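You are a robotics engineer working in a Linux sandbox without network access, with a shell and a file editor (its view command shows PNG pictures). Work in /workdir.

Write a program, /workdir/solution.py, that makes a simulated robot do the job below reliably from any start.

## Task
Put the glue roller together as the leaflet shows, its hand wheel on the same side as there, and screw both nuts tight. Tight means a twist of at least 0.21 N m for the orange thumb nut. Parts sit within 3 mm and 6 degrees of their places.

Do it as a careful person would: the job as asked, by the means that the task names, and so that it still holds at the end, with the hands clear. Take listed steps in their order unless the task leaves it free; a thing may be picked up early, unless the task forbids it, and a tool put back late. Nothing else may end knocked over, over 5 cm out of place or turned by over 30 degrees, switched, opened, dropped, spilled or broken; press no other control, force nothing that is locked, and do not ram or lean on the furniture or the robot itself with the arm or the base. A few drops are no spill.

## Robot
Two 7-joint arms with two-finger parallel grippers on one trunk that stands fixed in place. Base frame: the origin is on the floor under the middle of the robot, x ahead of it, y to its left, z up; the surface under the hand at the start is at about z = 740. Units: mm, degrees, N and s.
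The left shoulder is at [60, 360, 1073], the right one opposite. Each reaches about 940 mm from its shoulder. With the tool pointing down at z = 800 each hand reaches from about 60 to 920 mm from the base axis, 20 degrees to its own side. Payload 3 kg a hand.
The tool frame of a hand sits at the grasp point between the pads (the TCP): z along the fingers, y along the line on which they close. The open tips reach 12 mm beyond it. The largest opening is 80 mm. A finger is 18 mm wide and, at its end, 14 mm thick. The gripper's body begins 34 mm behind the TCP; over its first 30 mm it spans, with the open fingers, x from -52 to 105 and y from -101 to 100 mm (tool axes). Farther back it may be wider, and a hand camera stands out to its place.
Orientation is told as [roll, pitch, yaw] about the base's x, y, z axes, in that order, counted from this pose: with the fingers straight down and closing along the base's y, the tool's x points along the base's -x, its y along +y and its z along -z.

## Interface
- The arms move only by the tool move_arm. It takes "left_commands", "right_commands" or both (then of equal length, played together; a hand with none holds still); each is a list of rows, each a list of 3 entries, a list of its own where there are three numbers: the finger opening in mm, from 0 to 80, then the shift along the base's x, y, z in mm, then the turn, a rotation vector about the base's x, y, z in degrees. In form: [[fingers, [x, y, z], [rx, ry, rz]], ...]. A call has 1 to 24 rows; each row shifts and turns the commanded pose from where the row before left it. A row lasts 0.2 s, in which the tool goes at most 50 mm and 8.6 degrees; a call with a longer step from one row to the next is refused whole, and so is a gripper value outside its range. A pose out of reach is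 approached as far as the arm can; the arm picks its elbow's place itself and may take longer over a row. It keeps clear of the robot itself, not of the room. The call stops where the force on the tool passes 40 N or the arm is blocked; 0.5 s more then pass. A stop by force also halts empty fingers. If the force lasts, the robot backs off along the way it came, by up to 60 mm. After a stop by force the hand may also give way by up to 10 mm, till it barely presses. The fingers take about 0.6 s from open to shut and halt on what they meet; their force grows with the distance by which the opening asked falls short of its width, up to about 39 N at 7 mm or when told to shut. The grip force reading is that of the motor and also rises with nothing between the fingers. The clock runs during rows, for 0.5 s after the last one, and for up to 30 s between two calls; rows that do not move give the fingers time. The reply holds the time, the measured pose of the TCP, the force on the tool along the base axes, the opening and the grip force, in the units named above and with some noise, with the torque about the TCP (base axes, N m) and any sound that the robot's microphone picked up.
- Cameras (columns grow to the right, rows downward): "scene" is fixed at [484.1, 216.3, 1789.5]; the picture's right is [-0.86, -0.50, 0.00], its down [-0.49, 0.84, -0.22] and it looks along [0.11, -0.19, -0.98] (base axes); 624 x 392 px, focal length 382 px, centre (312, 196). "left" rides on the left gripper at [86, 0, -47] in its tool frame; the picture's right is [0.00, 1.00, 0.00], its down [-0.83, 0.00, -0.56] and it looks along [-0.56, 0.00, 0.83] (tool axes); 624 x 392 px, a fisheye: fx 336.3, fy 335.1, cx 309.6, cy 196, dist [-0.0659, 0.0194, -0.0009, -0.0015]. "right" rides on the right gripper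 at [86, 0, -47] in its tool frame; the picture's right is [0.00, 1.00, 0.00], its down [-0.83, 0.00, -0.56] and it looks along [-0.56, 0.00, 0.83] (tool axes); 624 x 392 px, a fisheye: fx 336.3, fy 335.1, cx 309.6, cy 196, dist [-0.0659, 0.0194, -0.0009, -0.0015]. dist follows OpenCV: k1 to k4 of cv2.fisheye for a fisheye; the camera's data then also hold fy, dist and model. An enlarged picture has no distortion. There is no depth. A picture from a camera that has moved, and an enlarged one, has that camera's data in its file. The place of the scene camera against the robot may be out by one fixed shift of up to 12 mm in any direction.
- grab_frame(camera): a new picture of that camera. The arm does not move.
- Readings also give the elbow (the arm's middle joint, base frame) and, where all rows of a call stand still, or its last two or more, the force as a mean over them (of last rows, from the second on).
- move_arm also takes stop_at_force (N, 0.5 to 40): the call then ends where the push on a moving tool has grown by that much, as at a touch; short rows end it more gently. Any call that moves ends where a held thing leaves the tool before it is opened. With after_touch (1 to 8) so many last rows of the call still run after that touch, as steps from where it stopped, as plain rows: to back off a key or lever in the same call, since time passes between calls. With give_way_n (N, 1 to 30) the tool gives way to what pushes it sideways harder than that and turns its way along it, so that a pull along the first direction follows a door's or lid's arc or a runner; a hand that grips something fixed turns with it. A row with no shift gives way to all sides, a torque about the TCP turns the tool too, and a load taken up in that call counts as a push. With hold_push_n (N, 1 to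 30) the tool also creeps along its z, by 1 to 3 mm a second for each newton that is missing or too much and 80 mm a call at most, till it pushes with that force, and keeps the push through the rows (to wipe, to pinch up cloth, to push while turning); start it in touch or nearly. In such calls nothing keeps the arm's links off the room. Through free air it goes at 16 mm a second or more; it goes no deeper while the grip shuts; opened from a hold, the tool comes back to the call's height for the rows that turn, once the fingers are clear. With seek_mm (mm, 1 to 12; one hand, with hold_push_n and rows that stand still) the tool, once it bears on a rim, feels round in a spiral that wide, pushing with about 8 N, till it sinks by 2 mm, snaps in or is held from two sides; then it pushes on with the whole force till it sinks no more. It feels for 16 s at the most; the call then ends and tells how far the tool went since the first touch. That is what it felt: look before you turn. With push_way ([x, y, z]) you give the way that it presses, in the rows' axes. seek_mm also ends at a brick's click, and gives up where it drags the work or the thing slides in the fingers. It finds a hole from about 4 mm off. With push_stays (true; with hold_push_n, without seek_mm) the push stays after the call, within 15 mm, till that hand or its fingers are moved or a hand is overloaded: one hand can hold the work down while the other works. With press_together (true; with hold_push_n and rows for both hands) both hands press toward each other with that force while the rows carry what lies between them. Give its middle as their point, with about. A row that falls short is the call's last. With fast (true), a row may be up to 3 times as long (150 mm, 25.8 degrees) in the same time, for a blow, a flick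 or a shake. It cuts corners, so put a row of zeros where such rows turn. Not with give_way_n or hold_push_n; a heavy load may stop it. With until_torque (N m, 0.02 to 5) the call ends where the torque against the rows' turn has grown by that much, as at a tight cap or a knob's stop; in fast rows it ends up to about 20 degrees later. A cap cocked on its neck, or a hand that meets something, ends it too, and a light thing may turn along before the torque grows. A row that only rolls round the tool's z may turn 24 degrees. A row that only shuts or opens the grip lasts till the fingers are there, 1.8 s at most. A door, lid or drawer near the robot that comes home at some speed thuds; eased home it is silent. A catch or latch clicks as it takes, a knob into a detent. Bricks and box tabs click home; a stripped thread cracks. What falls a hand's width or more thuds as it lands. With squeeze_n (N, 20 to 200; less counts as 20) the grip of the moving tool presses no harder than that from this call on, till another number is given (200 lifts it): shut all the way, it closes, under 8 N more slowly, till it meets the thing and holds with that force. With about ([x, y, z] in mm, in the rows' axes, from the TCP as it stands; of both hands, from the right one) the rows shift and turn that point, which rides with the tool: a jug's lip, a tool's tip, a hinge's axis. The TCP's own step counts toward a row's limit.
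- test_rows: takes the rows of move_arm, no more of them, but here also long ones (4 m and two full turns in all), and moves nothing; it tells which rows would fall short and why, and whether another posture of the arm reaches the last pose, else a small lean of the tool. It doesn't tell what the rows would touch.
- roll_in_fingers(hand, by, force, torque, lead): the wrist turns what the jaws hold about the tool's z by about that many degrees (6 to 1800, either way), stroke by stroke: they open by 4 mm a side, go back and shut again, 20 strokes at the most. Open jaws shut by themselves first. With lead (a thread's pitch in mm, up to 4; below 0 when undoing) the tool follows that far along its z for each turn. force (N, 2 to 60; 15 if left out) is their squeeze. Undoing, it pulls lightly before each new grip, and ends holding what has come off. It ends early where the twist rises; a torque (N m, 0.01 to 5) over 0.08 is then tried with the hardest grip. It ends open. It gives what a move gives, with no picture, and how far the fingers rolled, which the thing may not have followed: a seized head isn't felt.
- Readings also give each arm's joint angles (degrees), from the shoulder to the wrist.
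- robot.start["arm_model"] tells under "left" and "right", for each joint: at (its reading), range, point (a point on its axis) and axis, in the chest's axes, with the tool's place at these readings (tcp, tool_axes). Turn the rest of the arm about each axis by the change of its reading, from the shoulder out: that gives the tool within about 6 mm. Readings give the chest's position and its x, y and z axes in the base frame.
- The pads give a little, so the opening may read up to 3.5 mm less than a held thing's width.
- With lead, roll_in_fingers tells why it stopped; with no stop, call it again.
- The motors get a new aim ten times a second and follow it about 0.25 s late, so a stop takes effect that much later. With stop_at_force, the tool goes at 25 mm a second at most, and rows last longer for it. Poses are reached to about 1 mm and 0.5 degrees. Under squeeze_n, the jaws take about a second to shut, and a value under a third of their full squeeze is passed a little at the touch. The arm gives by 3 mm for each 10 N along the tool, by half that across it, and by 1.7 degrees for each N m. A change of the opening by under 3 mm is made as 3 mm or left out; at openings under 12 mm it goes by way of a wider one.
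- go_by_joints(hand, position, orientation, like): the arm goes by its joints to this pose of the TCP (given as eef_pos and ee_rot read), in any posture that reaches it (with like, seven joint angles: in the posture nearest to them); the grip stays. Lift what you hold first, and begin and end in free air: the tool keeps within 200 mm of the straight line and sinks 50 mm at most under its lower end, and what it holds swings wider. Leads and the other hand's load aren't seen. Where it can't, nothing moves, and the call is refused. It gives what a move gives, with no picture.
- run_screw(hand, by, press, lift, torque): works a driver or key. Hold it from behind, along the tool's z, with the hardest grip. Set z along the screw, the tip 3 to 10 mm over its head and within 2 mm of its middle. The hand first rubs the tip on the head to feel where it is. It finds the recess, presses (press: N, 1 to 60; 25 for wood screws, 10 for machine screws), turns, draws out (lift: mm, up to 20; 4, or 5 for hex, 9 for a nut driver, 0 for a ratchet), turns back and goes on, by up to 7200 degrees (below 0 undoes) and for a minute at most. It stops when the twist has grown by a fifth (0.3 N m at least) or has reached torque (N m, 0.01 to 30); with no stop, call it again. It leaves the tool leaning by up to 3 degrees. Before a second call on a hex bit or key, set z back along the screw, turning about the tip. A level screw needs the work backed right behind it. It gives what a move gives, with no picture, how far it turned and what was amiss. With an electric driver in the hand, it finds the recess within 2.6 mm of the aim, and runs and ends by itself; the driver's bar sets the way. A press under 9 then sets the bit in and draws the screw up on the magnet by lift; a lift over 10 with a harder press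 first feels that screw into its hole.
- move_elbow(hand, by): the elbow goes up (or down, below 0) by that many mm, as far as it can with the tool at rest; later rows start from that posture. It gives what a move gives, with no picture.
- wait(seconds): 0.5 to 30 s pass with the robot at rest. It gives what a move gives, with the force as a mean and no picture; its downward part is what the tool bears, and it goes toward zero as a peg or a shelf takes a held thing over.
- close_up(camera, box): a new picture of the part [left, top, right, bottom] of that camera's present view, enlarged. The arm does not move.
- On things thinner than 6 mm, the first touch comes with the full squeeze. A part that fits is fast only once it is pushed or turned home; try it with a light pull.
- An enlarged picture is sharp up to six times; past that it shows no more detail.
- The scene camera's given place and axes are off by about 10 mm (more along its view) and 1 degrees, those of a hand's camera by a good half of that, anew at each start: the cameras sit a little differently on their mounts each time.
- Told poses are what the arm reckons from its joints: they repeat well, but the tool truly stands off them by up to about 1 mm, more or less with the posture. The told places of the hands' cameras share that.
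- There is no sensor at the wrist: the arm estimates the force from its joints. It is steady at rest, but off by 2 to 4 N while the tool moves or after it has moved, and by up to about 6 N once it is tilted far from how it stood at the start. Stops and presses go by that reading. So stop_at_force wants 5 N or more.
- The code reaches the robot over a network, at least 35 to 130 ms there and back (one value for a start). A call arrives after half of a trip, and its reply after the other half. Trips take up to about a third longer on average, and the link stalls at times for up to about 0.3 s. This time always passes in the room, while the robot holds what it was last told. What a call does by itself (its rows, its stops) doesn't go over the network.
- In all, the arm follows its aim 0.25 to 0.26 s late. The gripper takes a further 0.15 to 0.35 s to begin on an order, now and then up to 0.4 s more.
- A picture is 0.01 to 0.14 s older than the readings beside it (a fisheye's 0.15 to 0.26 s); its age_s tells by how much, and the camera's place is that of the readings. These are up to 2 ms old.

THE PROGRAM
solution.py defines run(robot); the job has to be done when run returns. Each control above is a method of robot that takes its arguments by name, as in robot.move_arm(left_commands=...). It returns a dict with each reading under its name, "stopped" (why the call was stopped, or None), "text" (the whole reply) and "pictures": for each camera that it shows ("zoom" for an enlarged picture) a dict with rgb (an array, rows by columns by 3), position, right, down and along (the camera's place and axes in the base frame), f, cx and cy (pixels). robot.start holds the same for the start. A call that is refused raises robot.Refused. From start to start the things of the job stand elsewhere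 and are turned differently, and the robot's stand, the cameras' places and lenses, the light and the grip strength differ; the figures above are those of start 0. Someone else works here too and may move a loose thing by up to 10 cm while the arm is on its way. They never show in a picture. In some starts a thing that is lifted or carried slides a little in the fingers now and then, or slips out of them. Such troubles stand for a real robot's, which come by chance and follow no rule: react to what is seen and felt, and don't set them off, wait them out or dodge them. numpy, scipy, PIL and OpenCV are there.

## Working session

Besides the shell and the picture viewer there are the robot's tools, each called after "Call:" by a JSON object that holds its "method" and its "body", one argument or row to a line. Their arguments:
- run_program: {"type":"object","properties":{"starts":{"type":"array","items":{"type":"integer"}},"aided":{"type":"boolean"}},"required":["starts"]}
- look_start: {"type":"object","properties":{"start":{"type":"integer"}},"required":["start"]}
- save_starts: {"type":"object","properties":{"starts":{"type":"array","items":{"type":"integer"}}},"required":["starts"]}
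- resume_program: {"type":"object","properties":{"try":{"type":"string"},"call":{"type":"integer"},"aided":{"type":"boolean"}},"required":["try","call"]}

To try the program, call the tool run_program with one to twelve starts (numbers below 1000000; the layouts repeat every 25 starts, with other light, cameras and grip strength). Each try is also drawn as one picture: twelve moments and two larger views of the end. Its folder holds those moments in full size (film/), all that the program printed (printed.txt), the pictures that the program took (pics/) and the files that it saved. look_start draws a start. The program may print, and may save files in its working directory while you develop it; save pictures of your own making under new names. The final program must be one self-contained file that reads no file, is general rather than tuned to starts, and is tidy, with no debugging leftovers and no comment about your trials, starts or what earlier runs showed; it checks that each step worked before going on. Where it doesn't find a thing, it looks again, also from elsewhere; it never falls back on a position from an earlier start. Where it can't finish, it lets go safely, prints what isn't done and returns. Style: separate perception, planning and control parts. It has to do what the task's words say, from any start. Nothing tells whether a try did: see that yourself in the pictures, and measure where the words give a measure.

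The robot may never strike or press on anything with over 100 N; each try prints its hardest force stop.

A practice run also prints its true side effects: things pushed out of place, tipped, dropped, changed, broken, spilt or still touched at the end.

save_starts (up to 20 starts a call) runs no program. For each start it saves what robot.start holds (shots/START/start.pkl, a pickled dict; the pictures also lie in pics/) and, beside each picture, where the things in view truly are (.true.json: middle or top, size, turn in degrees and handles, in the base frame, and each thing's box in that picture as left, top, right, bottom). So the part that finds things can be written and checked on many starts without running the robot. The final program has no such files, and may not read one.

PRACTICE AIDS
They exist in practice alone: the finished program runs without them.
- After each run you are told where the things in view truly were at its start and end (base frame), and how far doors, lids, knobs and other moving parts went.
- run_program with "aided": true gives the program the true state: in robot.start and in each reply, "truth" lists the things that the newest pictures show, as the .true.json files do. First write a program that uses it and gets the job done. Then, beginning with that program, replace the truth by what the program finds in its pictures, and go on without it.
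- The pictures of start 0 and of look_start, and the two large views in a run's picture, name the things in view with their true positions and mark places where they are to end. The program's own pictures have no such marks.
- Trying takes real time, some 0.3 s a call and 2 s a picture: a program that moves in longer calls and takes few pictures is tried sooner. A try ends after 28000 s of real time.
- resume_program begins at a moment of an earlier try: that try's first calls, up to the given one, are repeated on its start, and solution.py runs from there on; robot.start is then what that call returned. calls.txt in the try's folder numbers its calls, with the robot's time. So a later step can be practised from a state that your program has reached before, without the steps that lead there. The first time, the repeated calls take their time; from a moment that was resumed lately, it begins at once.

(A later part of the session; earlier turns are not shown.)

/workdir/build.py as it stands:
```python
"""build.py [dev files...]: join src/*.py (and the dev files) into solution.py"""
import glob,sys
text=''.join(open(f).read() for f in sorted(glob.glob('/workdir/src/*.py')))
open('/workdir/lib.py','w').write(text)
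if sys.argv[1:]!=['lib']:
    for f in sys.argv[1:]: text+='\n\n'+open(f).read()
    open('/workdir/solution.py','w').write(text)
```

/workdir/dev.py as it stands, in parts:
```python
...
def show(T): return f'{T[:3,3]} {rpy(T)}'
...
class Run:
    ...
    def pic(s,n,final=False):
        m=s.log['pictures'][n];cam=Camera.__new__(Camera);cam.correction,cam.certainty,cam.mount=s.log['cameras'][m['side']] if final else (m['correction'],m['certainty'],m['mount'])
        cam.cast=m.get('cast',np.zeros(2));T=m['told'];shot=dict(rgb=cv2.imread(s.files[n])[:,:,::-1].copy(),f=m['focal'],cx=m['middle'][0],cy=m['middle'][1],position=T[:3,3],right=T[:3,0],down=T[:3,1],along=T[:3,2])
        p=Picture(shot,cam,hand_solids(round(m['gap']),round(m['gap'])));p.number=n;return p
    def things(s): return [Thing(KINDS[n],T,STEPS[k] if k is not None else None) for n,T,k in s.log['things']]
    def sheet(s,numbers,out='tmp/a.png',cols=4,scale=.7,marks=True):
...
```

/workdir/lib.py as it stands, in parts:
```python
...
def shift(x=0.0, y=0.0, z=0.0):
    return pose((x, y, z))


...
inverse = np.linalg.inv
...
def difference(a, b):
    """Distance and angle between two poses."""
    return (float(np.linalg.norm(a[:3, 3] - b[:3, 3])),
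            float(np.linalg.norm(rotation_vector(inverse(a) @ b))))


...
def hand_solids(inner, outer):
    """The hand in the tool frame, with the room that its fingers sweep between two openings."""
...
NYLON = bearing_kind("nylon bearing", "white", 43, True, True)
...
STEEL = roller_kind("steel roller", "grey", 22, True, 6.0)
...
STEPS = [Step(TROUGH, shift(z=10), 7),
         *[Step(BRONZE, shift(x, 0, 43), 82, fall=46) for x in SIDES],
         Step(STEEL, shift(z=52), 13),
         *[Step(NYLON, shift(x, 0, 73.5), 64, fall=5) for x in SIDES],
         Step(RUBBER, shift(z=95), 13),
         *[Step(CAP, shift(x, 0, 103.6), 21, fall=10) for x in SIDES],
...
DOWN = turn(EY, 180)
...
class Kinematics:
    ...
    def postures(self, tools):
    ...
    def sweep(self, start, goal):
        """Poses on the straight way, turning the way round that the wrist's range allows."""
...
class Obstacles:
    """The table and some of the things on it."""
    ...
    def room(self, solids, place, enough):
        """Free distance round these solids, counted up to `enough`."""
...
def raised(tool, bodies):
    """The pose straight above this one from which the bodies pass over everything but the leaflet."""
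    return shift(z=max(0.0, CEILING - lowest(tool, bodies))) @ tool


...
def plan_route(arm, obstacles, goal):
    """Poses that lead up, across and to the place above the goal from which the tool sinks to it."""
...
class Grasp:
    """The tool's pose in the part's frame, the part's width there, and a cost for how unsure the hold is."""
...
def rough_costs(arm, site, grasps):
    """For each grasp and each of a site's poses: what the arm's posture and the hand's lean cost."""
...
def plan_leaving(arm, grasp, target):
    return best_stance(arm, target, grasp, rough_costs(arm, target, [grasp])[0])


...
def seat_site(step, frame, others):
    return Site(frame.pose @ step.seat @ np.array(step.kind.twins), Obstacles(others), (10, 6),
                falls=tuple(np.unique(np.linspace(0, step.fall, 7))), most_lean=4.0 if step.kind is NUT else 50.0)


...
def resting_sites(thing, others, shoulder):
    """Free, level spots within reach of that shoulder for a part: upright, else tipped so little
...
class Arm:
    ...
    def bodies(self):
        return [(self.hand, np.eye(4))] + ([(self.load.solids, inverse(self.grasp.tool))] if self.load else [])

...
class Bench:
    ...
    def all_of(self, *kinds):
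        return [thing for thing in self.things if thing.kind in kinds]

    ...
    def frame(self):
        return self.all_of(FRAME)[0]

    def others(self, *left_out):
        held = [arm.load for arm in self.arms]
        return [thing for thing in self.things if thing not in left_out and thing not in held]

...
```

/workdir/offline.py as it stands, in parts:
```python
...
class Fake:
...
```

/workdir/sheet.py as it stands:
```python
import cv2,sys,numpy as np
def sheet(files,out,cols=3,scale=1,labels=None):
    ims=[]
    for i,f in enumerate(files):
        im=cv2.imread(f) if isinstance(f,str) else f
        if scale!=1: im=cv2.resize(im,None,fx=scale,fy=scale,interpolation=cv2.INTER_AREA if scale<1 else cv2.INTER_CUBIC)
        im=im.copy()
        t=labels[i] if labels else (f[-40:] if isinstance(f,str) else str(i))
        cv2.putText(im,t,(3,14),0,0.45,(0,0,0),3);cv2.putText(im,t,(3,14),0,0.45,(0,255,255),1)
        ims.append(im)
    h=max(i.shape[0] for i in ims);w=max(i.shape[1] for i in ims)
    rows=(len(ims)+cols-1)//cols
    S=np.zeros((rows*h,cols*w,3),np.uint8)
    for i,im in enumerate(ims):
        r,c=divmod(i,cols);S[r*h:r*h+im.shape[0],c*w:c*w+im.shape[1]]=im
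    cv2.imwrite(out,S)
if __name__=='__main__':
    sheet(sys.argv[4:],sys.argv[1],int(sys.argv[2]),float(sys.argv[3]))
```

```bash
cd /workdir && ls runs/027_start1; grep -n "steel\|Setback\|STATE" runs/027_start1/log.txt | tail -40 | cut -c1-260; cat dev.py | head -80
```

```text
calls.txt
film
film.png
log.pkl
log.txt
moves.txt
pics
printed.txt
solution.py
28:[89 152s r117]   search steel roller p[22, 26] 0.23 seen 0.97 tint 0.90 [ 591.4 -239.4  772.8] [  -0.   -20.4 -144.5] 
39:[114 175s r154]   search steel roller p[34, 44] 0.15 seen 0.87 tint 0.25 [ 755.1 -390.3  773.3] [ -0.  -16.8  45.4] 
48:[140 223s r194]   search steel roller p[53, 57] 0.78 seen 0.94 tint 0.72 [785.  248.3 777.7] [  0.   -0.1 -90.7] 
49:[140 223s r194] STATE surveyed
80:[217 368s r298] STATE dragged
101:[253 433s r351] STATE step0
118:[282 480s r395] STATE step1
135:[310 527s r442] STATE step2
136:[310 527s r442] take steel roller [784.9 235.3 778.3] left w44 tcp[10.   0.   3.5] lean 0 open 62 cost 2.0+1.0
137:[318 546s r455]   best steel roller p[86] 0.68 seen 1.00 tint 0.63 [785.  248.5 777.6] [  1.    0.2 -90.7] n1 moved [-0.1 -0.  -0.7] [ 1.   0.3 -0. ]
139:[326 556s r465]   best steel roller p[87] 0.77 seen 1.00 tint 0.77 [785.1 248.  818. ] [  1.    0.1 -90.8] n1 moved [ 0.   0.3 -0.3] [ 0.  -0.1 -0. ]
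141:[330 562s r471]   best steel roller p[88] 0.48 seen 0.75 tint 0.85 [666.5 -40.4 918.9] [ -0.2   3.5 178.5] n1 moved [-1.2 -0.1 -1.1] [ 0.   3.6 -0.1]
142:[330 562s r472]   best steel roller p[88] 0.73 seen 0.63 tint 0.88 [659.8 -40.2 918.4] [ -0.2   4.7 178.5] n46 moved [ 6.7  0.  -0.1] [-0.   1.2  0. ]
145:Setback: the steel roller can't go in as it is held.
146:[330 562s r472] put_down steel roller
147:Setback: there is no room to put the steel roller down.
148:[330 562s r472] put_down steel roller
149:Setback: there is no room to put the steel roller down.
150:[330 562s r473] put_down steel roller
151:Setback: there is no room to put the steel roller down.
152:[330 562s r473] put_down steel roller
153:Setback: there is no room to put the steel roller down.
154:[330 562s r473] put_down steel roller
155:Setback: there is no room to put the steel roller down.
156:[330 562s r473] put_down steel roller
157:Setback: there is no room to put the steel roller down.
158:[330 562s r473] put_down steel roller
159:Setback: there is no room to put the steel roller down.
160:[330 562s r473] put_down steel roller
161:Setback: there is no room to put the steel roller down.
162:[330 562s r473] put_down steel roller
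163:Setback: there is no room to put the steel roller down.
171:[330 562s r473] put_down steel roller
172:Setback: there is no room to put the steel roller down.
import pickle,time,sys,glob,json
from lib import *
from sheet import sheet
np.set_printoptions(precision=2,suppress=True,linewidth=170)
def rpy(T): return Rotation.from_matrix(T[:3,:3]).as_euler('xyz',degrees=True)
def show(T): return f'{T[:3,3]} {rpy(T)}'
def draw(pic,items,z=1,flip=True):
    im=cv2.resize(pic.rgb[:,:,::-1],None,fx=z,fy=z,interpolation=cv2.INTER_CUBIC)
    cols=[(255,255,0),(255,0,255),(0,255,0),(0,0,255)]
    for j,(kind,T) in enumerate(items):
        s=kind.shape;idx=s.facing(apply(inverse(T),pic.eye));P=apply(T,s.points[idx])
        for u in pic.project(P[pic.shows(P)]):cv2.circle(im,tuple(int(a) for a in ((u+.5)*z-.5)*16),12,cols[j%4],-1,cv2.LINE_AA,4)
    return np.ascontiguousarray(im[::-1,::-1]) if flip else im
KINDS={k.name:k for k in (FRAME,LEAFLET,BEARING_BOARD,ROLLER_BOARD,*PARTS)}
class Run:
    def __init__(s,name):
        s.dir=sorted(glob.glob(f'/workdir/runs/{name}*'))[-1] if not str(name).startswith('/') else name
        s.log=pickle.load(open(s.dir+'/log.pkl','rb'));s.files=sorted(glob.glob(s.dir+'/pics/*_zoom.png'),key=lambda f:int(f.split('/')[-1].split('_')[0]))
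        s.files=s.files[len(s.files)-len(s.log['pictures']):];s.start=int(s.dir.split('start')[-1].split('_')[0]);s.events=s.log['events']
    def pic(s,n,final=False):
        m=s.log['pictures'][n];cam=Camera.__new__(Camera);cam.correction,cam.certainty,cam.mount=s.log['cameras'][m['side']] if final else (m['correction'],m['certainty'],m['mount'])
        cam.cast=m.get('cast',np.zeros(2));T=m['told'];shot=dict(rgb=cv2.imread(s.files[n])[:,:,::-1].copy(),f=m['focal'],cx=m['middle'][0],cy=m['middle'][1],position=T[:3,3],right=T[:3,0],down=T[:3,1],along=T[:3,2])
        p=Picture(shot,cam,hand_solids(round(m['gap']),round(m['gap'])));p.number=n;return p
    def things(s): return [Thing(KINDS[n],T,STEPS[k] if k is not None else None) for n,T,k in s.log['things']]
    def sheet(s,numbers,out='tmp/a.png',cols=4,scale=.7,marks=True):
        ims=[];labels=[]
        for n in numbers:
            ev=[e for e in s.events if n in e['pictures'] and 'kind' in e] if marks else []
            best={}
            for e in ev:
                if e['kind'] not in best or len(e['pictures'])<=2:best[e['kind']]=e
            ims.append(draw(s.pic(n),[(KINDS[e['kind']],e['pose']) for e in best.values()]));labels.append(f'{n} '+' '.join(f"{e['kind'][:6]} {e['score']:.2f}" for e in best.values()))
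        sheet(ims,out,cols,scale,labels)
```

```bash
cd /workdir && tail -60 runs/027_start5/log.txt | cut -c1-220; tail -5 runs/027_start5/moves.txt | cut -c1-300
```

```text
[315 536s r438]   best nylon bearing p[87] 0.77 seen 1.00 tint 0.93 [ 781.4 -260.9  769.8] [-0.3 -0.2 89.7] n1 moved [-0.4  0.3  0.3] [-0.3 -0.2  0. ]
[319 542s r442] take -> gap 18.9 F[ 0.3 -1.1 -0.1] M[ 0.2  0.  -0.1] tcp[ 0.5  6.6 14.4]
[323 546s r447]   best nylon bearing p[88] 0.76 seen 1.00 tint 1.00 [ 781.  -261.   809.5] [-0.3 -0.  89.4] n1 moved [ 0.3  0.7 -0. ] [-0.3 -0.2  0.1]
[323 546s r447] pick_up -> gap 18.9 F[ 0.9  1.1 -0.1] M[-0.   0.1 -0.2] tcp[ 0.2  5.8 14.5] [  0.1   0.4 -90.1] x[0. 1. 0.]
[326 551s r454]   best nylon bearing p[89] 0.69 seen 1.00 tint 1.00 [673.8  48.2 916.7] [ 0.6 -0.3 97.3] n1 moved [ 0.  -0.1 -0.1] [ 0.4 -0.1  0.1]
[326 551s r454]   best frame p[89] 0.75 seen 0.59 tint 0.88 [682.7 -23.5 740. ] [  0.1   0.1 -82.8] n1 moved [0.2 0.  0. ] [0.1 0.1 0.1]
[326 551s r454] misfit -> [ -0.3  -0.5 -39.1] [-0.3 -0.4 -0. ]
[330 556s r459]   best nylon bearing p[90] 0.72 seen 1.00 tint 1.00 [673.8  48.2 877.6] [ 0.4  0.2 97.3] n1 moved [ 0.1 -0.  -0.1] [ 0.5 -0.2  0.2]
[330 556s r459]   best frame p[90] 0.76 seen 0.38 tint 1.00 [682.7 -23.6 740. ] [  0.    0.1 -82.8] n1 moved [ 0.1 -0.   0. ] [0.  0.1 0. ]
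[330 556s r459] misfit -> [-0.3 -0.5 -0. ] [ 0.3  0.1 -0. ]
[330 556s r459] line_up -> nylon bearing lean 0 fall 1.7 open 29 cost 1.4 depth 62.4
[333 562s r467] lower -> 62.4 left 0.3 F[ 1.  -0.8  0.2]
[338 569s r471]   best frame p[91] 0.79 seen 0.33 tint 1.00 [682.5 -23.3 740.1] [ -0.    0.1 -82.8] n1 moved [-0.3 -0.2  0.1] [-0.   0.1 -0. ]
[338 569s r472]   best nylon bearing p[91] 0.77 seen 0.74 tint 0.92 [673.6  47.8 813.9] [ -0.   -0.7 -83.2] n14 moved [0.3 0.2 0.3] [-0.  -0.7 -0.4]
[338 569s r472] inspect -> nylon bearing True
[338 569s r472] STATE step4
[338 569s r474] take nylon bearing [ 845.4 -178.5  754.7] right w36 tcp[14.4  0.   5. ] lean 10 open 54 cost 3.0+0.7
[343 582s r482]   best nylon bearing p[92] 0.66 seen 0.80 tint 1.00 [ 845.9 -178.7  753.6] [ 175.1  -82.8 -175.2] n1 moved [-1.2 -0.2 -0.3] [ 0.   2.8 -0.2]
[347 588s r486] take -> gap 35.3 F[ 0.8 -0.3  0.3] M[0.2 0.  0.1] tcp[14.1 -0.1  4.9]
[351 592s r490]   best nylon bearing p[93] 0.68 seen 0.91 tint 1.00 [ 844.6 -178.9  793.1] [ 176.9  -79.7 -176.9] n1 moved [-0.5 -0.3  1.4] [ 0.2 -3.   0. ]
[351 592s r490] pick_up -> gap 35.3 F[1.7 0.7 0.1] M[-0.   0.2 -0.2] tcp[14.8  0.3  2.7] [-0.1 92.9 -0.2] x[-0.2 -0.   1. ]
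[351 592s r490] put_down nylon bearing
[357 606s r503] lower -> 15.0 left -0.5 F[-0.1 -0.4  3.9]
[359 610s r506] put_down -> [ 754.8 -238.8  810.8]
[362 613s r509] patches grey 762,-243 a1353 | white 760,-242 a1649
[362 613s r509] patches 
[369 623s r516]   search nylon bearing p[95, 96] 0.68 seen 1.00 tint 0.97 [ 758.1 -240.2  757.8] [-60.5 -89.8  30.4] 
[369 623s r517] take nylon bearing [ 758.1 -240.2  757.6] right w36 tcp[11.6  0.  12.5] lean 30 open 54 cost 2.6+2.8
[375 637s r526]   best nylon bearing p[97] 0.75 seen 0.90 tint 0.97 [ 757.8 -240.7  757.4] [161.8 -89.8 168.2] n1 moved [-0.2 -0.6 -0.1] [ 0.1 -0.2 -0.1]
[379 643s r531] take -> gap 35.7 F[ 1.3 -0.7  2.2] M[ 0.2  0.2 -0.1] tcp[11.5  0.3 12.9]
[383 647s r536]   best nylon bearing p[98] 0.76 seen 0.96 tint 0.97 [ 757.6 -240.1  798. ] [-45.2 -90.   15.2] n1 moved [0.  0.2 0.7] [ 0.3  0.  -0.1]
[383 647s r536] pick_up -> gap 35.7 F[ 1.  -0.7  1.1] M[ 0.3  0.1 -0. ] tcp[11.5  0.2 12.2] [-0.3 60.1 -0.1] x[0. 0. 1.]
[383 647s r536] put_down nylon bearing
Setback: no free way leads there.
[384 648s r537] put_down nylon bearing
Setback: no free way leads there.
[384 648s r537] put_down nylon bearing
Setback: no free way leads there.
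[384 648s r537] put_down nylon bearing
Setback: no free way leads there.
[384 648s r537] put_down nylon bearing
Setback: no free way leads there.
[384 648s r537] put_down nylon bearing
Setback: no free way leads there.
[384 648s r537] put_down nylon bearing
Setback: no free way leads there.
[384 648s r537] put_down nylon bearing
Setback: no free way leads there.
[384 648s r537] put_down nylon bearing
Setback: no free way leads there.
Traceback (most recent call last):
  File "solution.py", line 2442, in run
    job.persist(partial(job.advance, step), 10 if '_BLOB' not in globals() else 6)
    ~~~~~~~~~~~^^^^^^^^^^^^^^^^^^^^^^^^^^^^^^^^^^^^^^^^^^^^^^^^^^^^^^^^^^^^^^^^^^^
  File "solution.py", line 2215, in persist
    raise Hopeless("too many tries")
<run_path>.Hopeless: too many tries
[384 648s r537] put_down nylon bearing
Setback: no free way leads there.
[386 655s r544] left 9
378 r 3 [ 0.  0. -4.] [ 0. -0.  0.] open 54 {'stop_at_force': 7.0} | at [ 746.9 -234.   769.3] lag [-0.2  0.4  0.1] [-0.2  0.2 -0.3] F [ 1.4 -0.7  2.3] M [ 0.2  0.2 -0.1] gap 54.2 q [ 37  52 -28 104 -14   9  67] 
379 r 1 [0 0 0] [0 0 0] open 0 {} | at [ 746.8 -234.   769.1] lag [-0.3  0.4 -0.1] [-0.2  0.2 -0.3] F [ 1.3 -0.7  2.2] M [ 0.2  0.2 -0.1] gap 35.7 q [ 37  52 -28 104 -14   9  67] 
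380 r 4 [0. 0. 6.] [ 0. -0.  0.] open 0 {} | at [ 746.7 -234.3  775. ] lag [-0.4  0.1 -0.2] [-0.2  0.2 -0.3] F [ 1.1 -0.7  0.7] M [ 0.2  0.2 -0.2] gap 35.7 q [ 37  51 -28 104 -14  10  66] 
381 r 4 [ 0.  0. 34.] [ 0. -0.  0.] open 0 {} | at [ 747.  -233.6  809.9] lag [-0.1  0.8  0.7] [-0.2  0.2 -0.3] F [ 1.  -0.8  1. ] M [ 0.3  0.  -0.1] gap 35.7 q [ 38  46 -28 106 -15  12  65] 
385 r 22 [-296.7 -286.1  240.4] [ 8.6 29.6 28.8] open 0 {} | at [ 450.1 -520.5 1049.6] lag [-0.1 -0.6 -0.4] [ 0.3 -0.  -0.1] F [ 1.8 -0.7  0.1] M [ 0.2  0.2 -0.1] gap 35.3 q [ 17 -26 -37 143 -17  59  -8] 
```

```bash
cd /workdir && python3 build.py lib; sed -n 136,146p runs/027_start1/log.txt | cut -c1-250; cat > tmp/t1.py <<'E'
from offline import *
r=Run('027_start1');b=Bench(Fake(1));b.things=r.things()
st=b.all_of(STEEL)[0];arm=b.arms[0]
ev=[e for e in r.events if e.get('kind')=='steel roller'][-1];pic=r.pic(88)
arm.load=st;arm.grasp=Grasp(inverse(ev['pose'])@pic.tool,44);arm.gap=43;arm.aim=pic.tool
print(arm.grasp.tool, show(b.frame.pose))
site=seat_site(STEPS[3],b.frame,b.others())
rough=rough_costs(arm,site,[arm.grasp])[0];print(rough)
for k in range(len(rough)):
    tool=site.poses[k]@arm.grasp.tool
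    print(k,site.obstacles.room(hand_solids(44,50),tool,5),[ (t.kind.name,round(Obstacles([t]).room(hand_solids(44,50),tool,5),1)) for t in b.others() if Obstacles([t]).room(hand_solids(44,50),tool,5)<5])
r.sheet([87,88],cols=2,scale=1)
E
./py tmp/t1.py
```

```text
[310 527s r442] take steel roller [784.9 235.3 778.3] left w44 tcp[10.   0.   3.5] lean 0 open 62 cost 2.0+1.0
[318 546s r455]   best steel roller p[86] 0.68 seen 1.00 tint 0.63 [785.  248.5 777.6] [  1.    0.2 -90.7] n1 moved [-0.1 -0.  -0.7] [ 1.   0.3 -0. ]
[322 552s r460] take -> gap 43.3 F[-1.4  0.  -2.8] M[ 0.  -0.   0.2] tcp[9.9 0.3 3.6]
[326 556s r465]   best steel roller p[87] 0.77 seen 1.00 tint 0.77 [785.1 248.  818. ] [  1.    0.1 -90.8] n1 moved [ 0.   0.3 -0.3] [ 0.  -0.1 -0. ]
[326 556s r465] pick_up -> gap 43.3 F[-0.8 -0.5 -5.5] M[-0.  -0.1 -0.1] tcp[ 9.9 -0.   4. ] [  -0.6   -0.  -180. ] x[-0. -1. -0.]
[330 562s r471]   best steel roller p[88] 0.48 seen 0.75 tint 0.85 [666.5 -40.4 918.9] [ -0.2   3.5 178.5] n1 moved [-1.2 -0.1 -1.1] [ 0.   3.6 -0.1]
[330 562s r472]   best steel roller p[88] 0.73 seen 0.63 tint 0.88 [659.8 -40.2 918.4] [ -0.2   4.7 178.5] n46 moved [ 6.7  0.  -0.1] [-0.   1.2  0. ]
[330 562s r472]   best frame p[88] 0.71 seen 0.38 tint 0.67 [664.6 -40.2 740. ] [  0.   -0.  178.5] n1 moved [ 1.  -0.3  0. ] [ 0.  -0.  -0.1]
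[330 562s r472] misfit -> [   4.7    0.  -112.3] [-0.1  4.7 -0. ]
Setback: the steel roller can't go in as it is held.
[330 562s r472] put_down steel roller
[[ 1.    0.    0.08  3.95]
 [ 0.   -1.    0.    0.07]
 [ 0.08 -0.   -1.    5.9 ]
 [ 0.    0.    0.    1.  ]] [664.62 -40.18 740.  ] [  0.     0.   178.52]
[0.02 0.13 0.13 0.83 0.47  inf 1.02]
0 0.5491237640380859 [('frame', 0.5), ('glue trough', 5.0)]
1 -1.1394805908203125 [('frame', -1.1), ('glue trough', 0.1)]
2 0.08638954162597656 [('frame', 1.8), ('glue trough', 0.1)]
3 -4.700632572174072 [('frame', -1.7), ('glue trough', -4.7)]
4 -4.709496021270752 [('frame', 1.5), ('glue trough', -4.7)]
5 -7.334874153137207 [('frame', -1.1), ('glue trough', -7.3)]
6 -7.270552158355713 [('frame', 2.4), ('glue trough', -7.3)]
```

View /workdir/tmp/a.png

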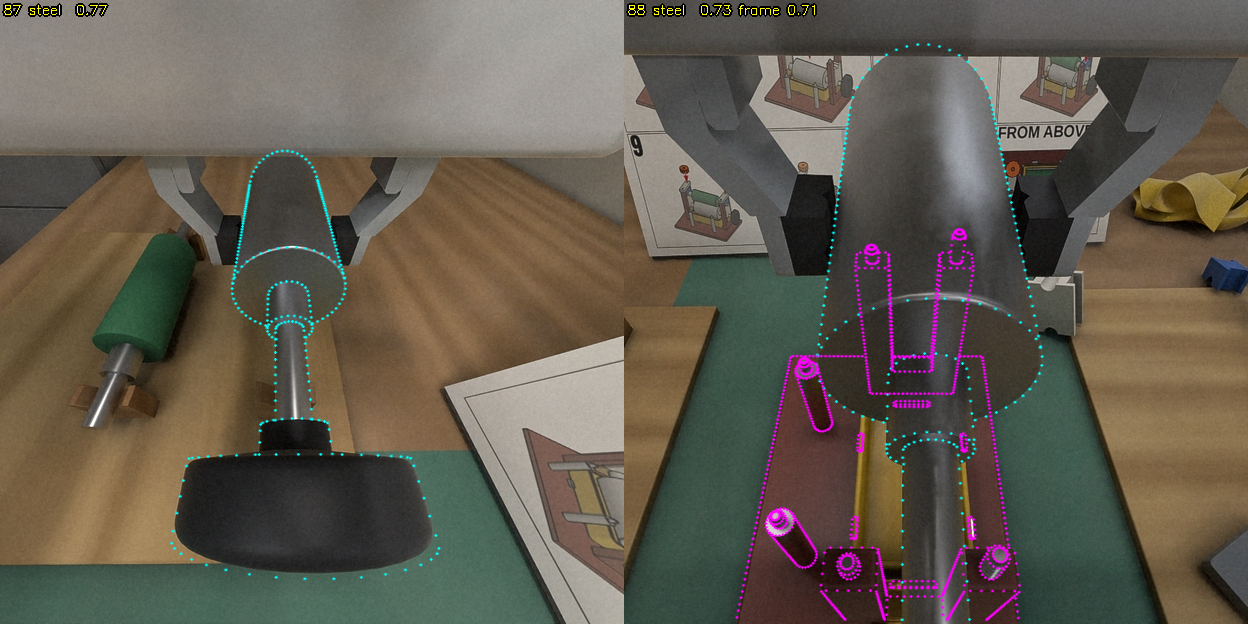

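```bash
cd /workdir && cat > tmp/t1.py <<'E'
from offline import *
r=Run('027_start6');b=Bench(Fake(6));b.things=r.things()
for t in b.things: print(t.kind.name,show(t.pose),t.step is not None)
n=len(r.log['pictures'])
ev=[e for e in r.events if e.get('kind')=='bridge bar' and e['what']=='search'][-1];print(ev['pictures'])
r.sheet(ev['pictures'],cols=2,scale=1)
E
./py tmp/t1.py; grep -n "nylon" runs/027_start6/log.txt | sed -n 1,60p | cut -c1-200 | grep -v search | tail -42
```

```text
frame [680.47  76.26 740.  ] [  0.     0.   -65.86] False
leaflet [931.12 113.05 740.  ] [  0.     0.   -90.47] False
roller board [694.21 354.84 740.  ] [  0.     0.   -90.28] False
bearing board [ 706.97 -190.08  740.  ] [ 0.  0. 90.] False
thumb nut [ 734.02 -179.78  748.  ] [  -0.     -0.   -110.99] False
nylon bearing [651.02 141.96 813.5 ] [  0.     0.   -65.86] True
bridge bar [651.02 141.96 856.8 ] [  0.     0.   -65.86] True
thumb nut [ 803.36 -284.6   748.  ] [  -0.     -0.   -139.83] False
blue cap [709.92  10.56 843.6 ] [  0.     0.   -65.86] True
bronze bearing [651.02 141.96 783.  ] [  0.     0.   -65.86] True
blue cap [651.02 141.96 843.6 ] [  0.     0.   -65.86] True
rubber roller [680.47  76.26 835.  ] [  0.     0.   -65.86] True
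steel roller [680.47  76.26 792.  ] [  0.     0.   -65.86] True
glue trough [680.47  76.26 750.  ] [  0.     0.   -65.86] True
feed table [567.59 -88.18 746.84] [-6.84 -3.82 62.38] False
bronze bearing [709.92  10.56 783.  ] [  0.     0.   -65.86] True
nylon bearing [709.92  10.56 813.5 ] [  0.     0.   -65.86] True
bridge bar [685.72 -75.97 757.  ] [-26.64 -90.     0.  ] False
[212, 213]
169:[442 794s r608] take nylon bearing [ 782.  -189.9  769.5] right w19 tcp[ 0.   6.  14.8] lean 0 open 37 cost 0.7+0.4
170:[449 814s r618]   best nylon bearing p[112] 0.66 seen 1.00 tint 0.57 [ 782.3 -189.5  769.8] [-0.2  0.1 55.9] n1 moved [0.5 0.  0.3] [-0.2  0.1 -0. ]
172:[457 823s r626]   best nylon bearing p[113] 0.73 seen 1.00 tint 0.90 [ 782.2 -189.1  809.7] [ 0.1  0.  55.9] n1 moved [ 0.5 -0.2  0.5] [-0.  0. -0.]
174:[460 829s r633]   best nylon bearing p[114] 0.72 seen 1.00 tint 1.00 [651.  142.4 916.8] [  0.2  -0.2 113.4] n1 moved [ 0.  -0.  -0.1] [0.3 0.1 0.1]
177:[464 833s r638]   best nylon bearing p[115] 0.73 seen 1.00 tint 1.00 [650.9 141.4 877.5] [  0.2  -0.2 113.9] n1 moved [ 0.   0.  -0.1] [0.3 0.1 0.1]
180:[464 833s r639] line_up -> nylon bearing lean 0 fall 1.7 open 29 cost 1.4 depth 62.4
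182:[471 848s r655]   best nylon bearing p[116] 0.72 seen 1.00 tint 1.00 [650.2 141.5 916.8] [  0.1  -0.2 113.9] n1 moved [ 0.  -0.1 -0.1] [0.3 0.1 0.1]
185:[475 852s r659]   best nylon bearing p[117] 0.73 seen 1.00 tint 1.00 [651.  141.3 878. ] [  0.5   0.3 113.9] n1 moved [ 0.  -0.  -0.1] [0.2 0.  0.1]
188:[475 852s r659] line_up -> nylon bearing lean 0 fall 1.7 open 29 cost 1.4 depth 62.9
190:[482 866s r674]   best nylon bearing p[118] 0.71 seen 1.00 tint 1.00 [650.  141.3 915.8] [  0.6   0.4 113.9] n1 moved [-0.  -0.  -0.1] [0.3 0.1 0.1]
193:[486 871s r679]   best nylon bearing p[119] 0.72 seen 1.00 tint 1.00 [651.1 141.3 878. ] [ -0.   -0.2 113.9] n1 moved [-0.  -0.  -0.1] [0.1 0.1 0. ]
196:[486 871s r679] line_up -> nylon bearing lean 0 fall 1.7 open 29 cost 1.4 depth 62.6
198:[493 885s r695]   best nylon bearing p[120] 0.71 seen 1.00 tint 1.00 [650.7 141.7 917.1] [  0.5   0.3 113.9] n1 moved [ 0.  -0.  -0.1] [0.3 0.1 0.1]
201:[497 890s r701]   best nylon bearing p[121] 0.74 seen 1.00 tint 1.00 [651.2 141.7 877.6] [  0.3  -0.3 113.8] n1 moved [ 0.  -0.  -0.1] [ 0.2 -0.   0. ]
204:[497 890s r701] line_up -> nylon bearing lean 0 fall 1.7 open 29 cost 1.4 depth 62.3
207:[505 904s r713]   best nylon bearing p[122] 0.78 seen 0.72 tint 0.92 [650.7 142.  814.1] [ -0.   -0.  -66.1] n14 moved [-0.5  0.1  0.4] [0.1 0.  0.1]
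208:[505 904s r713] inspect -> nylon bearing True
210:[505 904s r714] take nylon bearing [845.3 -85.8 766.4] right w19 tcp[ 0.  13.7 16.3] lean 20 open 37 cost 0.7+1.0
211:[511 915s r720]   best nylon bearing p[123] 0.79 seen 1.00 tint 1.00 [845.3 -85.4 766.7] [ 19.8  -0.1 126.7] n1 moved [ 0.3 -0.   0.3] [-0.1 -0.1  0.3]
213:[519 925s r727]   best nylon bearing p[124] 0.64 seen 0.95 tint 1.00 [845.5 -86.1 805.9] [ 19.8   0.1 127.1] n1 moved [-0.9  0.2  0.3] [-0.  0.  0.]
215:[519 925s r727] put_down nylon bearing
221:[539 959s r759] take nylon bearing [ 624.2 -180.   769.5] left w19 tcp[  0.   -3.5 -19.8] lean 10 open 37 cost 0.7+0.6
222:[548 981s r770]   best nylon bearing p[128] 0.71 seen 0.92 tint 0.60 [ 625.3 -179.6  769.6] [179.8   0.1  -0.2] n1 moved [ 1.  -0.5 -0.1] [-0.2 -0.1  0.2]
224:[556 990s r778]   best nylon bearing p[129] 0.70 seen 1.00 tint 0.93 [ 625.1 -180.   809.4] [179.9   0.1  -0. ] n1 moved [ 0.1 -0.2 -0.1] [-0.1 -0.   0.2]
226:[560 998s r786]   best nylon bearing p[130] 0.67 seen 0.98 tint 1.00 [709.5   9.8 916.7] [-179.2    0.2  113.6] n1 moved [ 0.  -0.1  0. ] [ 0.4 -0.  -0. ]
229:[564 1002s r791]   best nylon bearing p[131] 0.68 seen 1.00 tint 1.00 [709.5   9.6 877.4] [-179.5   -0.4  114. ] n1 moved [-0.  -0.   0.1] [0.7 0.  0.1]
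232:[564 1002s r791] line_up -> nylon bearing lean 10 fall 0.0 open 29 cost 1.3 depth 64.0
235:[572 1016s r804]   best nylon bearing p[132] 0.77 seen 0.83 tint 0.86 [709.7   9.7 814.5] [ -0.    0.2 -66.2] n14 moved [ 0.1 -0.2  0.9] [ 0.1  0.1 -0. ]
236:[572 1016s r804] inspect -> nylon bearing True
```

View /workdir/tmp/a.png

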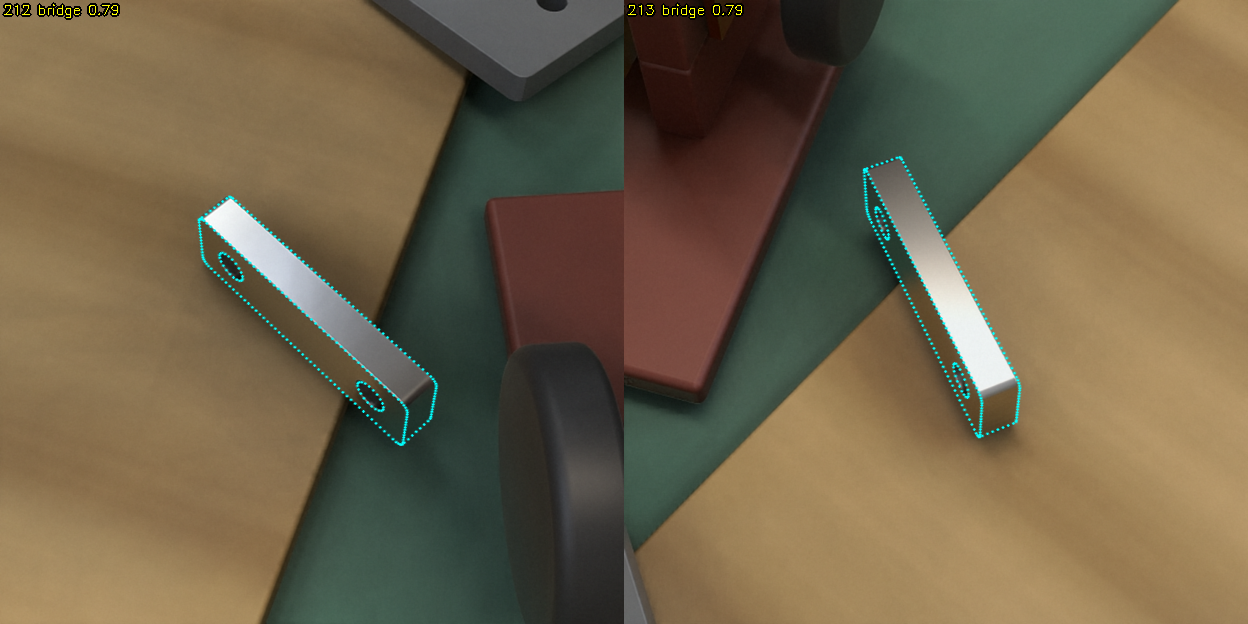

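```bash
cd /workdir && awk '$1>=464 && $1<=503' runs/027_start6/moves.txt | cut -c1-260; grep -h "lower ->" runs/027_start*/log.txt | awk '{print $6,$8}' | sort -n | awk '$1>55 && $1<66' | tr '\n' ';'
```

```text
465 r 8 [ 0.  0. -7.] [-0. -0. -0.] open 0 {'stop_at_force': 7.0} | at [646.2 138.7 885.7] lag [-0.2  0.2  0.4] [ 0.5 -0.2 -0.4] F [ 0.4 -0.1  0.1] M [0.2 0.  0. ] gap 18.9 q [ 33  54  12  64 -11  63  21] 
466 r 14 [  0.    0.  -52.4] [-0. -0. -0.] open 0 {'stop_at_force': 14.0} | at [646.4 138.4 834.1] lag [ 0.  -0.1  1.2] [ 0.5 -0.2 -0.4] F [0.5 0.5 2. ] M [-0.   0.1  0. ] gap 18.9 q [ 33  58  11  64 -11  58  21] 
467 r 4 [ 0.  0. -3.] [-0. -0. -0.] open 0 {'stop_at_force': 14.0} | at [646.5 138.5 834. ] lag [0.1 0.  4.1] [ 0.4 -0.2 -0.4] F [-1.5 -1.3  7.4] M [-0.1  0.1  0. ] gap 18.9 q [ 33  58  11  64 -11  59  21] 
468 r 21 [ 0.  -0.1 62.7] [ 0.5 -0.1 -0.4] open 0 {'stop_at_force': 20.0} | at [646.4 138.8 892.5] lag [ 0.   0.4 -0.1] [ 0.2 -0.4  0. ] F [-0.7 -0.2 -1.2] M [ 0.1 -0.1 -0.1] gap 18.9 q [ 33  53  12  65 -11  63  21] 
469 r 3 [-0.9  0.  38.8] [-0.4  0.4  0. ] open 0 {} | at [645.2 138.6 932. ] lag [-0.3 -0.2  0.7] [ 0.3  0.  -0. ] F [1.4 0.6 0.1] M [-0.   0.2 -0.1] gap 18.9 q [ 33  50  12  63 -10  67  21] 
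472 r 1 [0.7 0.2 0. ] [-0.3  0.  -0. ] open 0 {} | at [646.3 138.9 931.7] lag [ 0.1 -0.1  0.4] [-0.1  0.1 -0. ] F [ 0.3  0.9 -0.5] M [-0.1 -0.   0. ] gap 18.9 q [ 33  51  12  62 -10  68  21] 
473 r 8 [  0.   0. -39.] [ 0.  0. -0.] open 0 {'stop_at_force': 12.0} | at [646.3 138.6 892.7] lag [ 0.1 -0.4  0.4] [-0.1  0.1 -0. ] F [ 1.4  1.  -0.4] M [-0.1  0.1  0.1] gap 18.9 q [ 33  54  12  63 -11  64  21] 
476 r 8 [ 0.  0. -7.] [-0.  0. -0.] open 0 {'stop_at_force': 9.5} | at [646.1 138.5 885.9] lag [-0.1 -0.5  0.6] [-0.1  0.1 -0. ] F [1.9 0.9 1.2] M [-0.1  0.2  0. ] gap 18.9 q [ 33  54  12  63 -11  64  21] 
477 r 14 [  0.    0.  -52.9] [-0.  0. -0.] open 0 {'stop_at_force': 14.0} | at [646.4 138.4 834. ] lag [ 0.2 -0.6  1.6] [-0.1  0.1 -0. ] F [ 1.2 -0.3  4.1] M [0.  0.1 0.1] gap 18.9 q [ 34  59  11  63 -11  60  21] 
478 r 3 [ 0.  0. -3.] [-0.  0. -0.] open 0 {'stop_at_force': 14.0} | at [646.4 138.6 833.8] lag [ 0.2 -0.4  4.4] [-0.1 -0.1 -0. ] F [-1.5 -2.2  9.4] M [-0.   0.   0.1] gap 18.9 q [ 34  59  11  63 -11  60  21] 
479 r 22 [ 0.  -0.4 63.4] [-0.1  0.1 -0. ] open 0 {'stop_at_force': 20.0} | at [646.5 138.4 893.4] lag [ 0.3 -0.2  0.6] [-0. -0. -0.] F [ 1.6  0.  -0.3] M [ 0.   0.1 -0.1] gap 18.9 q [ 33  54  11  63 -10  64  21] 
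480 r 3 [-0.8  0.4 37.9] [ 0.4 -0.1  0. ] open 0 {} | at [644.9 138.9 930.8] lag [-0.8  0.1 -0.5] [-0.4  0.1 -0. ] F [-0.1 -0.1 -0.3] M [-0.1 -0.   0.1] gap 18.9 q [ 33  51  12  62 -10  68  21] 
483 r 1 [ 0.9 -0.2  0. ] [ 0.4 -0.2  0. ] open 0 {} | at [645.5 139.1 930.7] lag [-1.1  0.5 -0.6] [-0.1  0.2 -0. ] F [ 0.7  0.1 -1.2] M [-0.1  0.1  0.1] gap 18.9 q [ 33  51  12  63 -10  67  21] 
484 r 8 [  0.    0.  -38.2] [ 0. -0.  0.] open 0 {'stop_at_force': 12.0} | at [646.1 138.5 892. ] lag [-0.5 -0.1 -1.1] [-0.1  0.1 -0. ] F [0.7 2.  0.4] M [-0.2  0.1  0.2] gap 18.9 q [ 33  53  11  64 -10  63  21] 
487 r 8 [ 0.  0. -7.] [ 0. -0.  0.] open 0 {'stop_at_force': 12.0} | at [646.2 138.2 885.3] lag [-0.4 -0.4 -0.8] [-0.2  0.2 -0. ] F [0.4 2.7 0.3] M [-0.3  0.1  0.2] gap 18.9 q [ 33  54  11  64 -10  63  21] 
488 r 14 [  0.    0.  -52.6] [ 0. -0.  0.] open 0 {'stop_at_force': 14.0} | at [646.3 138.3 834. ] lag [-0.3 -0.3  0.5] [-0.1  0.1 -0. ] F [-0.9 -0.3  1. ] M [-0. -0. -0.] gap 18.9 q [ 34  58  11  64 -10  58  21] 
489 r 4 [ 0.  0. -3.] [ 0. -0.  0.] open 0 {'stop_at_force': 14.0} | at [646.5 138.6 833.9] lag [-0.1 -0.   3.4] [-0.2  0.  -0. ] F [-3.  -2.1  6.7] M [-0.1  0.  -0.1] gap 18.9 q [ 34  58  11  64 -11  59  21] 
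490 r 21 [-0.3 -0.2 62.2] [-0.1  0.1 -0. ] open 0 {'stop_at_force': 20.0} | at [645.7 137.9 892. ] lag [-0.6 -0.5 -0.7] [-0.   0.1 -0. ] F [ 1.2  0.3 -0.3] M [ 0.1  0.1 -0. ] gap 18.9 q [ 33  53  11  65 -10  63  21] 
491 r 3 [ 0.1  0.9 39.3] [-0.2  0.   0. ] open 0 {} | at [645.6 138.9 932.3] lag [-0.2  0.1  1. ] [-0.4  0.  -0. ] F [ 0.5 -1.5  0.9] M [ 0.1  0.  -0. ] gap 18.9 q [ 34  51  11  62 -10  68  21] 
494 r 1 [ 0.5 -0.3  0. ] [ 0.3 -0.  -0. ] open 0 {} | at [646.3 139.  931. ] lag [-0.   0.5 -0.3] [-0.2  0.3  0. ] F [-0.7  0.2  0.3] M [-0.1 -0.1  0. ] gap 18.9 q [33 51 12 62 -9 68 20] 
495 r 8 [  0.    0.  -39.6] [-0.  0. -0.] open 0 {'stop_at_force': 12.0} | at [646.3 138.9 892.3] lag [-0.   0.4  0.6] [-0.1  0.3  0. ] F [0.  0.8 1. ] M [-0.1 -0.1 -0.1] gap 18.9 q [ 34  54  11  63 -10  64  21] 
498 r 8 [ 0.  0. -7.] [-0.  0. -0.] open 0 {'stop_at_force': 14.5} | at [646.6 138.8 884.7] lag [ 0.3  0.3 -0. ] [-0.1  0.3  0. ] F [-1.   0.3  0.1] M [-0.  -0.2 -0.1] gap 18.9 q [ 34  54  11  64 -10  63  21] 
499 r 14 [  0.    0.  -52.3] [-0. -0. -0.] open 0 {'stop_at_force': 14.5} | at [646.2 139.2 832.4] lag [-0.1  0.7 -0. ] [-0.1  0.3  0. ] F [2.  1.5 0.3] M [-0.2  0.1  0.1] gap 18.9 q [ 33  59  12  63 -12  59  22] 
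500 r 4 [ 0.  0. -3.] [-0. -0. -0.] open 0 {'stop_at_force': 14.5} | at [646.2 139.1 830. ] lag [-0.1  0.6  0.6] [-0.1  0.3  0. ] F [1.7 1.1 0.6] M [-0.2  0.1  0.1] gap 18.9 q [ 33  59  12  63 -12  59  22] 
501 r 1 [0 0 0] [0 0 0] open 29 {} | at [646.2 139.1 830. ] lag [-0.1  0.6  0.6] [-0.1  0.3  0. ] F [1.7 1.3 0.7] M [-0.2  0.1  0.1] gap 29.0 q [ 33  59  12  63 -12  59  22] 
502 r 9 [ 0.1 -0.2 40. ] [-0. -0. -0.] open 29 {'stop_at_force': 12.0} | at [646.1 138.7 869.3] lag [-0.3  0.4 -0.1] [-0.1  0.3  0. ] F [ 0.1  0.9 -0.2] M [-0.1 -0.  -0. ] gap 29.0 q [ 32  55  13  64 -12  62  21] 
503 r 5 [-28.5  -8.9  99.3] [-0.2 -0.3 -3.8] open 29 {} | at [618.4 129.9 969.7] lag [0.8 0.1 1.1] [ 0.  -0.3 -0. ] F [ 2.7  2.4 -0.5] M [-0.2  0.2 -0.1] gap 29.0 q [ 32  42  13  73 -10  66  26] 
62.3 -0.1;62.4 0.3;62.4 3.8;62.5 -0.1;62.6 3.8;62.9 3.9;63.1 0.4;63.4 0.8;63.7 -0.0;64.0 0.7;64.0 0.8;64.3 0.4;
```

```bash
cd /workdir && cat ed.py; cat > tmp/t1.py <<'E'
from offline import *
r=Run('027_start5');b=Bench(Fake(5));b.things=r.things()
arm=b.arms[1]
ev=[e for e in r.events if e.get('kind')=='nylon bearing'][-1];pic=r.pic(98)
st=min(b.all_of(NYLON),key=lambda t:difference(t.pose,ev['pose'])[0])
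arm.load=st;arm.grasp=Grasp(inverse(ev['pose'])@pic.tool,36);arm.gap=35.7;arm.aim=pic.tool
K=arm.kinematics
for site in resting_sites(st,b.others(),K.shoulder):
    s=plan_leaving(arm,arm.grasp,site)
    if not s: print(None);continue
    goal=shift(z=15)@s.tool;print(show(s.rest),show(s.tool@DOWN),s.cost)
    first,last=raised(arm.aim,arm.bodies()),raised(goal,arm.bodies())
    w=[first]+K.sweep(first,last);P=K.postures(w);print(P.cost,P.twist.round())
    print(plan_route(arm,Obstacles(b.others()),goal) is not None)
E
./py tmp/t1.py
```

```text
def sub(f,a,b,n=1):
    f='/workdir/'+f
    s=open(f).read(); assert s.count(a)>=1,(f,a[:60]); assert n==0 or s.count(a)==1,('many',f,a[:60]); open(f,'w').write(s.replace(a,b))
def cut(f,a,b,new):
    """replace from the start of a up to (not including) b"""
    f='/workdir/'+f
    s=open(f).read(); assert s.count(a)==1,(f,a[:60],s.count(a)); i=s.index(a); j=s.index(b,i+len(a)) if b else len(s); open(f,'w').write(s[:i]+new+s[j:])
[ 757.02 -240.96  769.5 ] [   0.    0. -120.] [ 751.43 -251.01  784.69] [  -0.55   60.08 -120.4 ] 6.01148444842613
[0.21 0.59 1.13 1.77  inf  inf  inf 1.95 1.4  0.88 0.44 0.14 0.01 0.   0.   0.  ] [259. 261. 261. 258. 251. 240. 228. 220. 216. 216. 217. 218. 221. 224. 228. 232.]
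False
[ 757.02 -240.96  771.03] [  0.   -12.03 -90.  ] [ 757.21 -249.66  785.35] [ -0.43  48.05 -90.3 ] 4.316137331837702
[0.21 0.39 0.52 0.51 0.37 0.18 0.03 0.   0.   0.   0.   0.   0.   0.  ] [259. 255. 249. 242. 236. 232. 229. 228. 228. 229. 231. 234. 237. 241.]
True
[ 757.02 -240.96  757.6 ] [ 90. -90.   0.] [ 756.83 -253.16  769.09] [ -0.09 -29.92  89.77] 2.7459013315931644
[0.21 0.28 0.34 0.36 0.36 0.32 0.25 0.17 0.09 0.03 0.   0.   0.   0.   0.   0.   0.   0.   0.  ] [259. 247. 235. 223. 210. 198. 186. 174. 163. 152. 141. 131. 122. 113. 104.  96.  87.  79.  72.]
True
```

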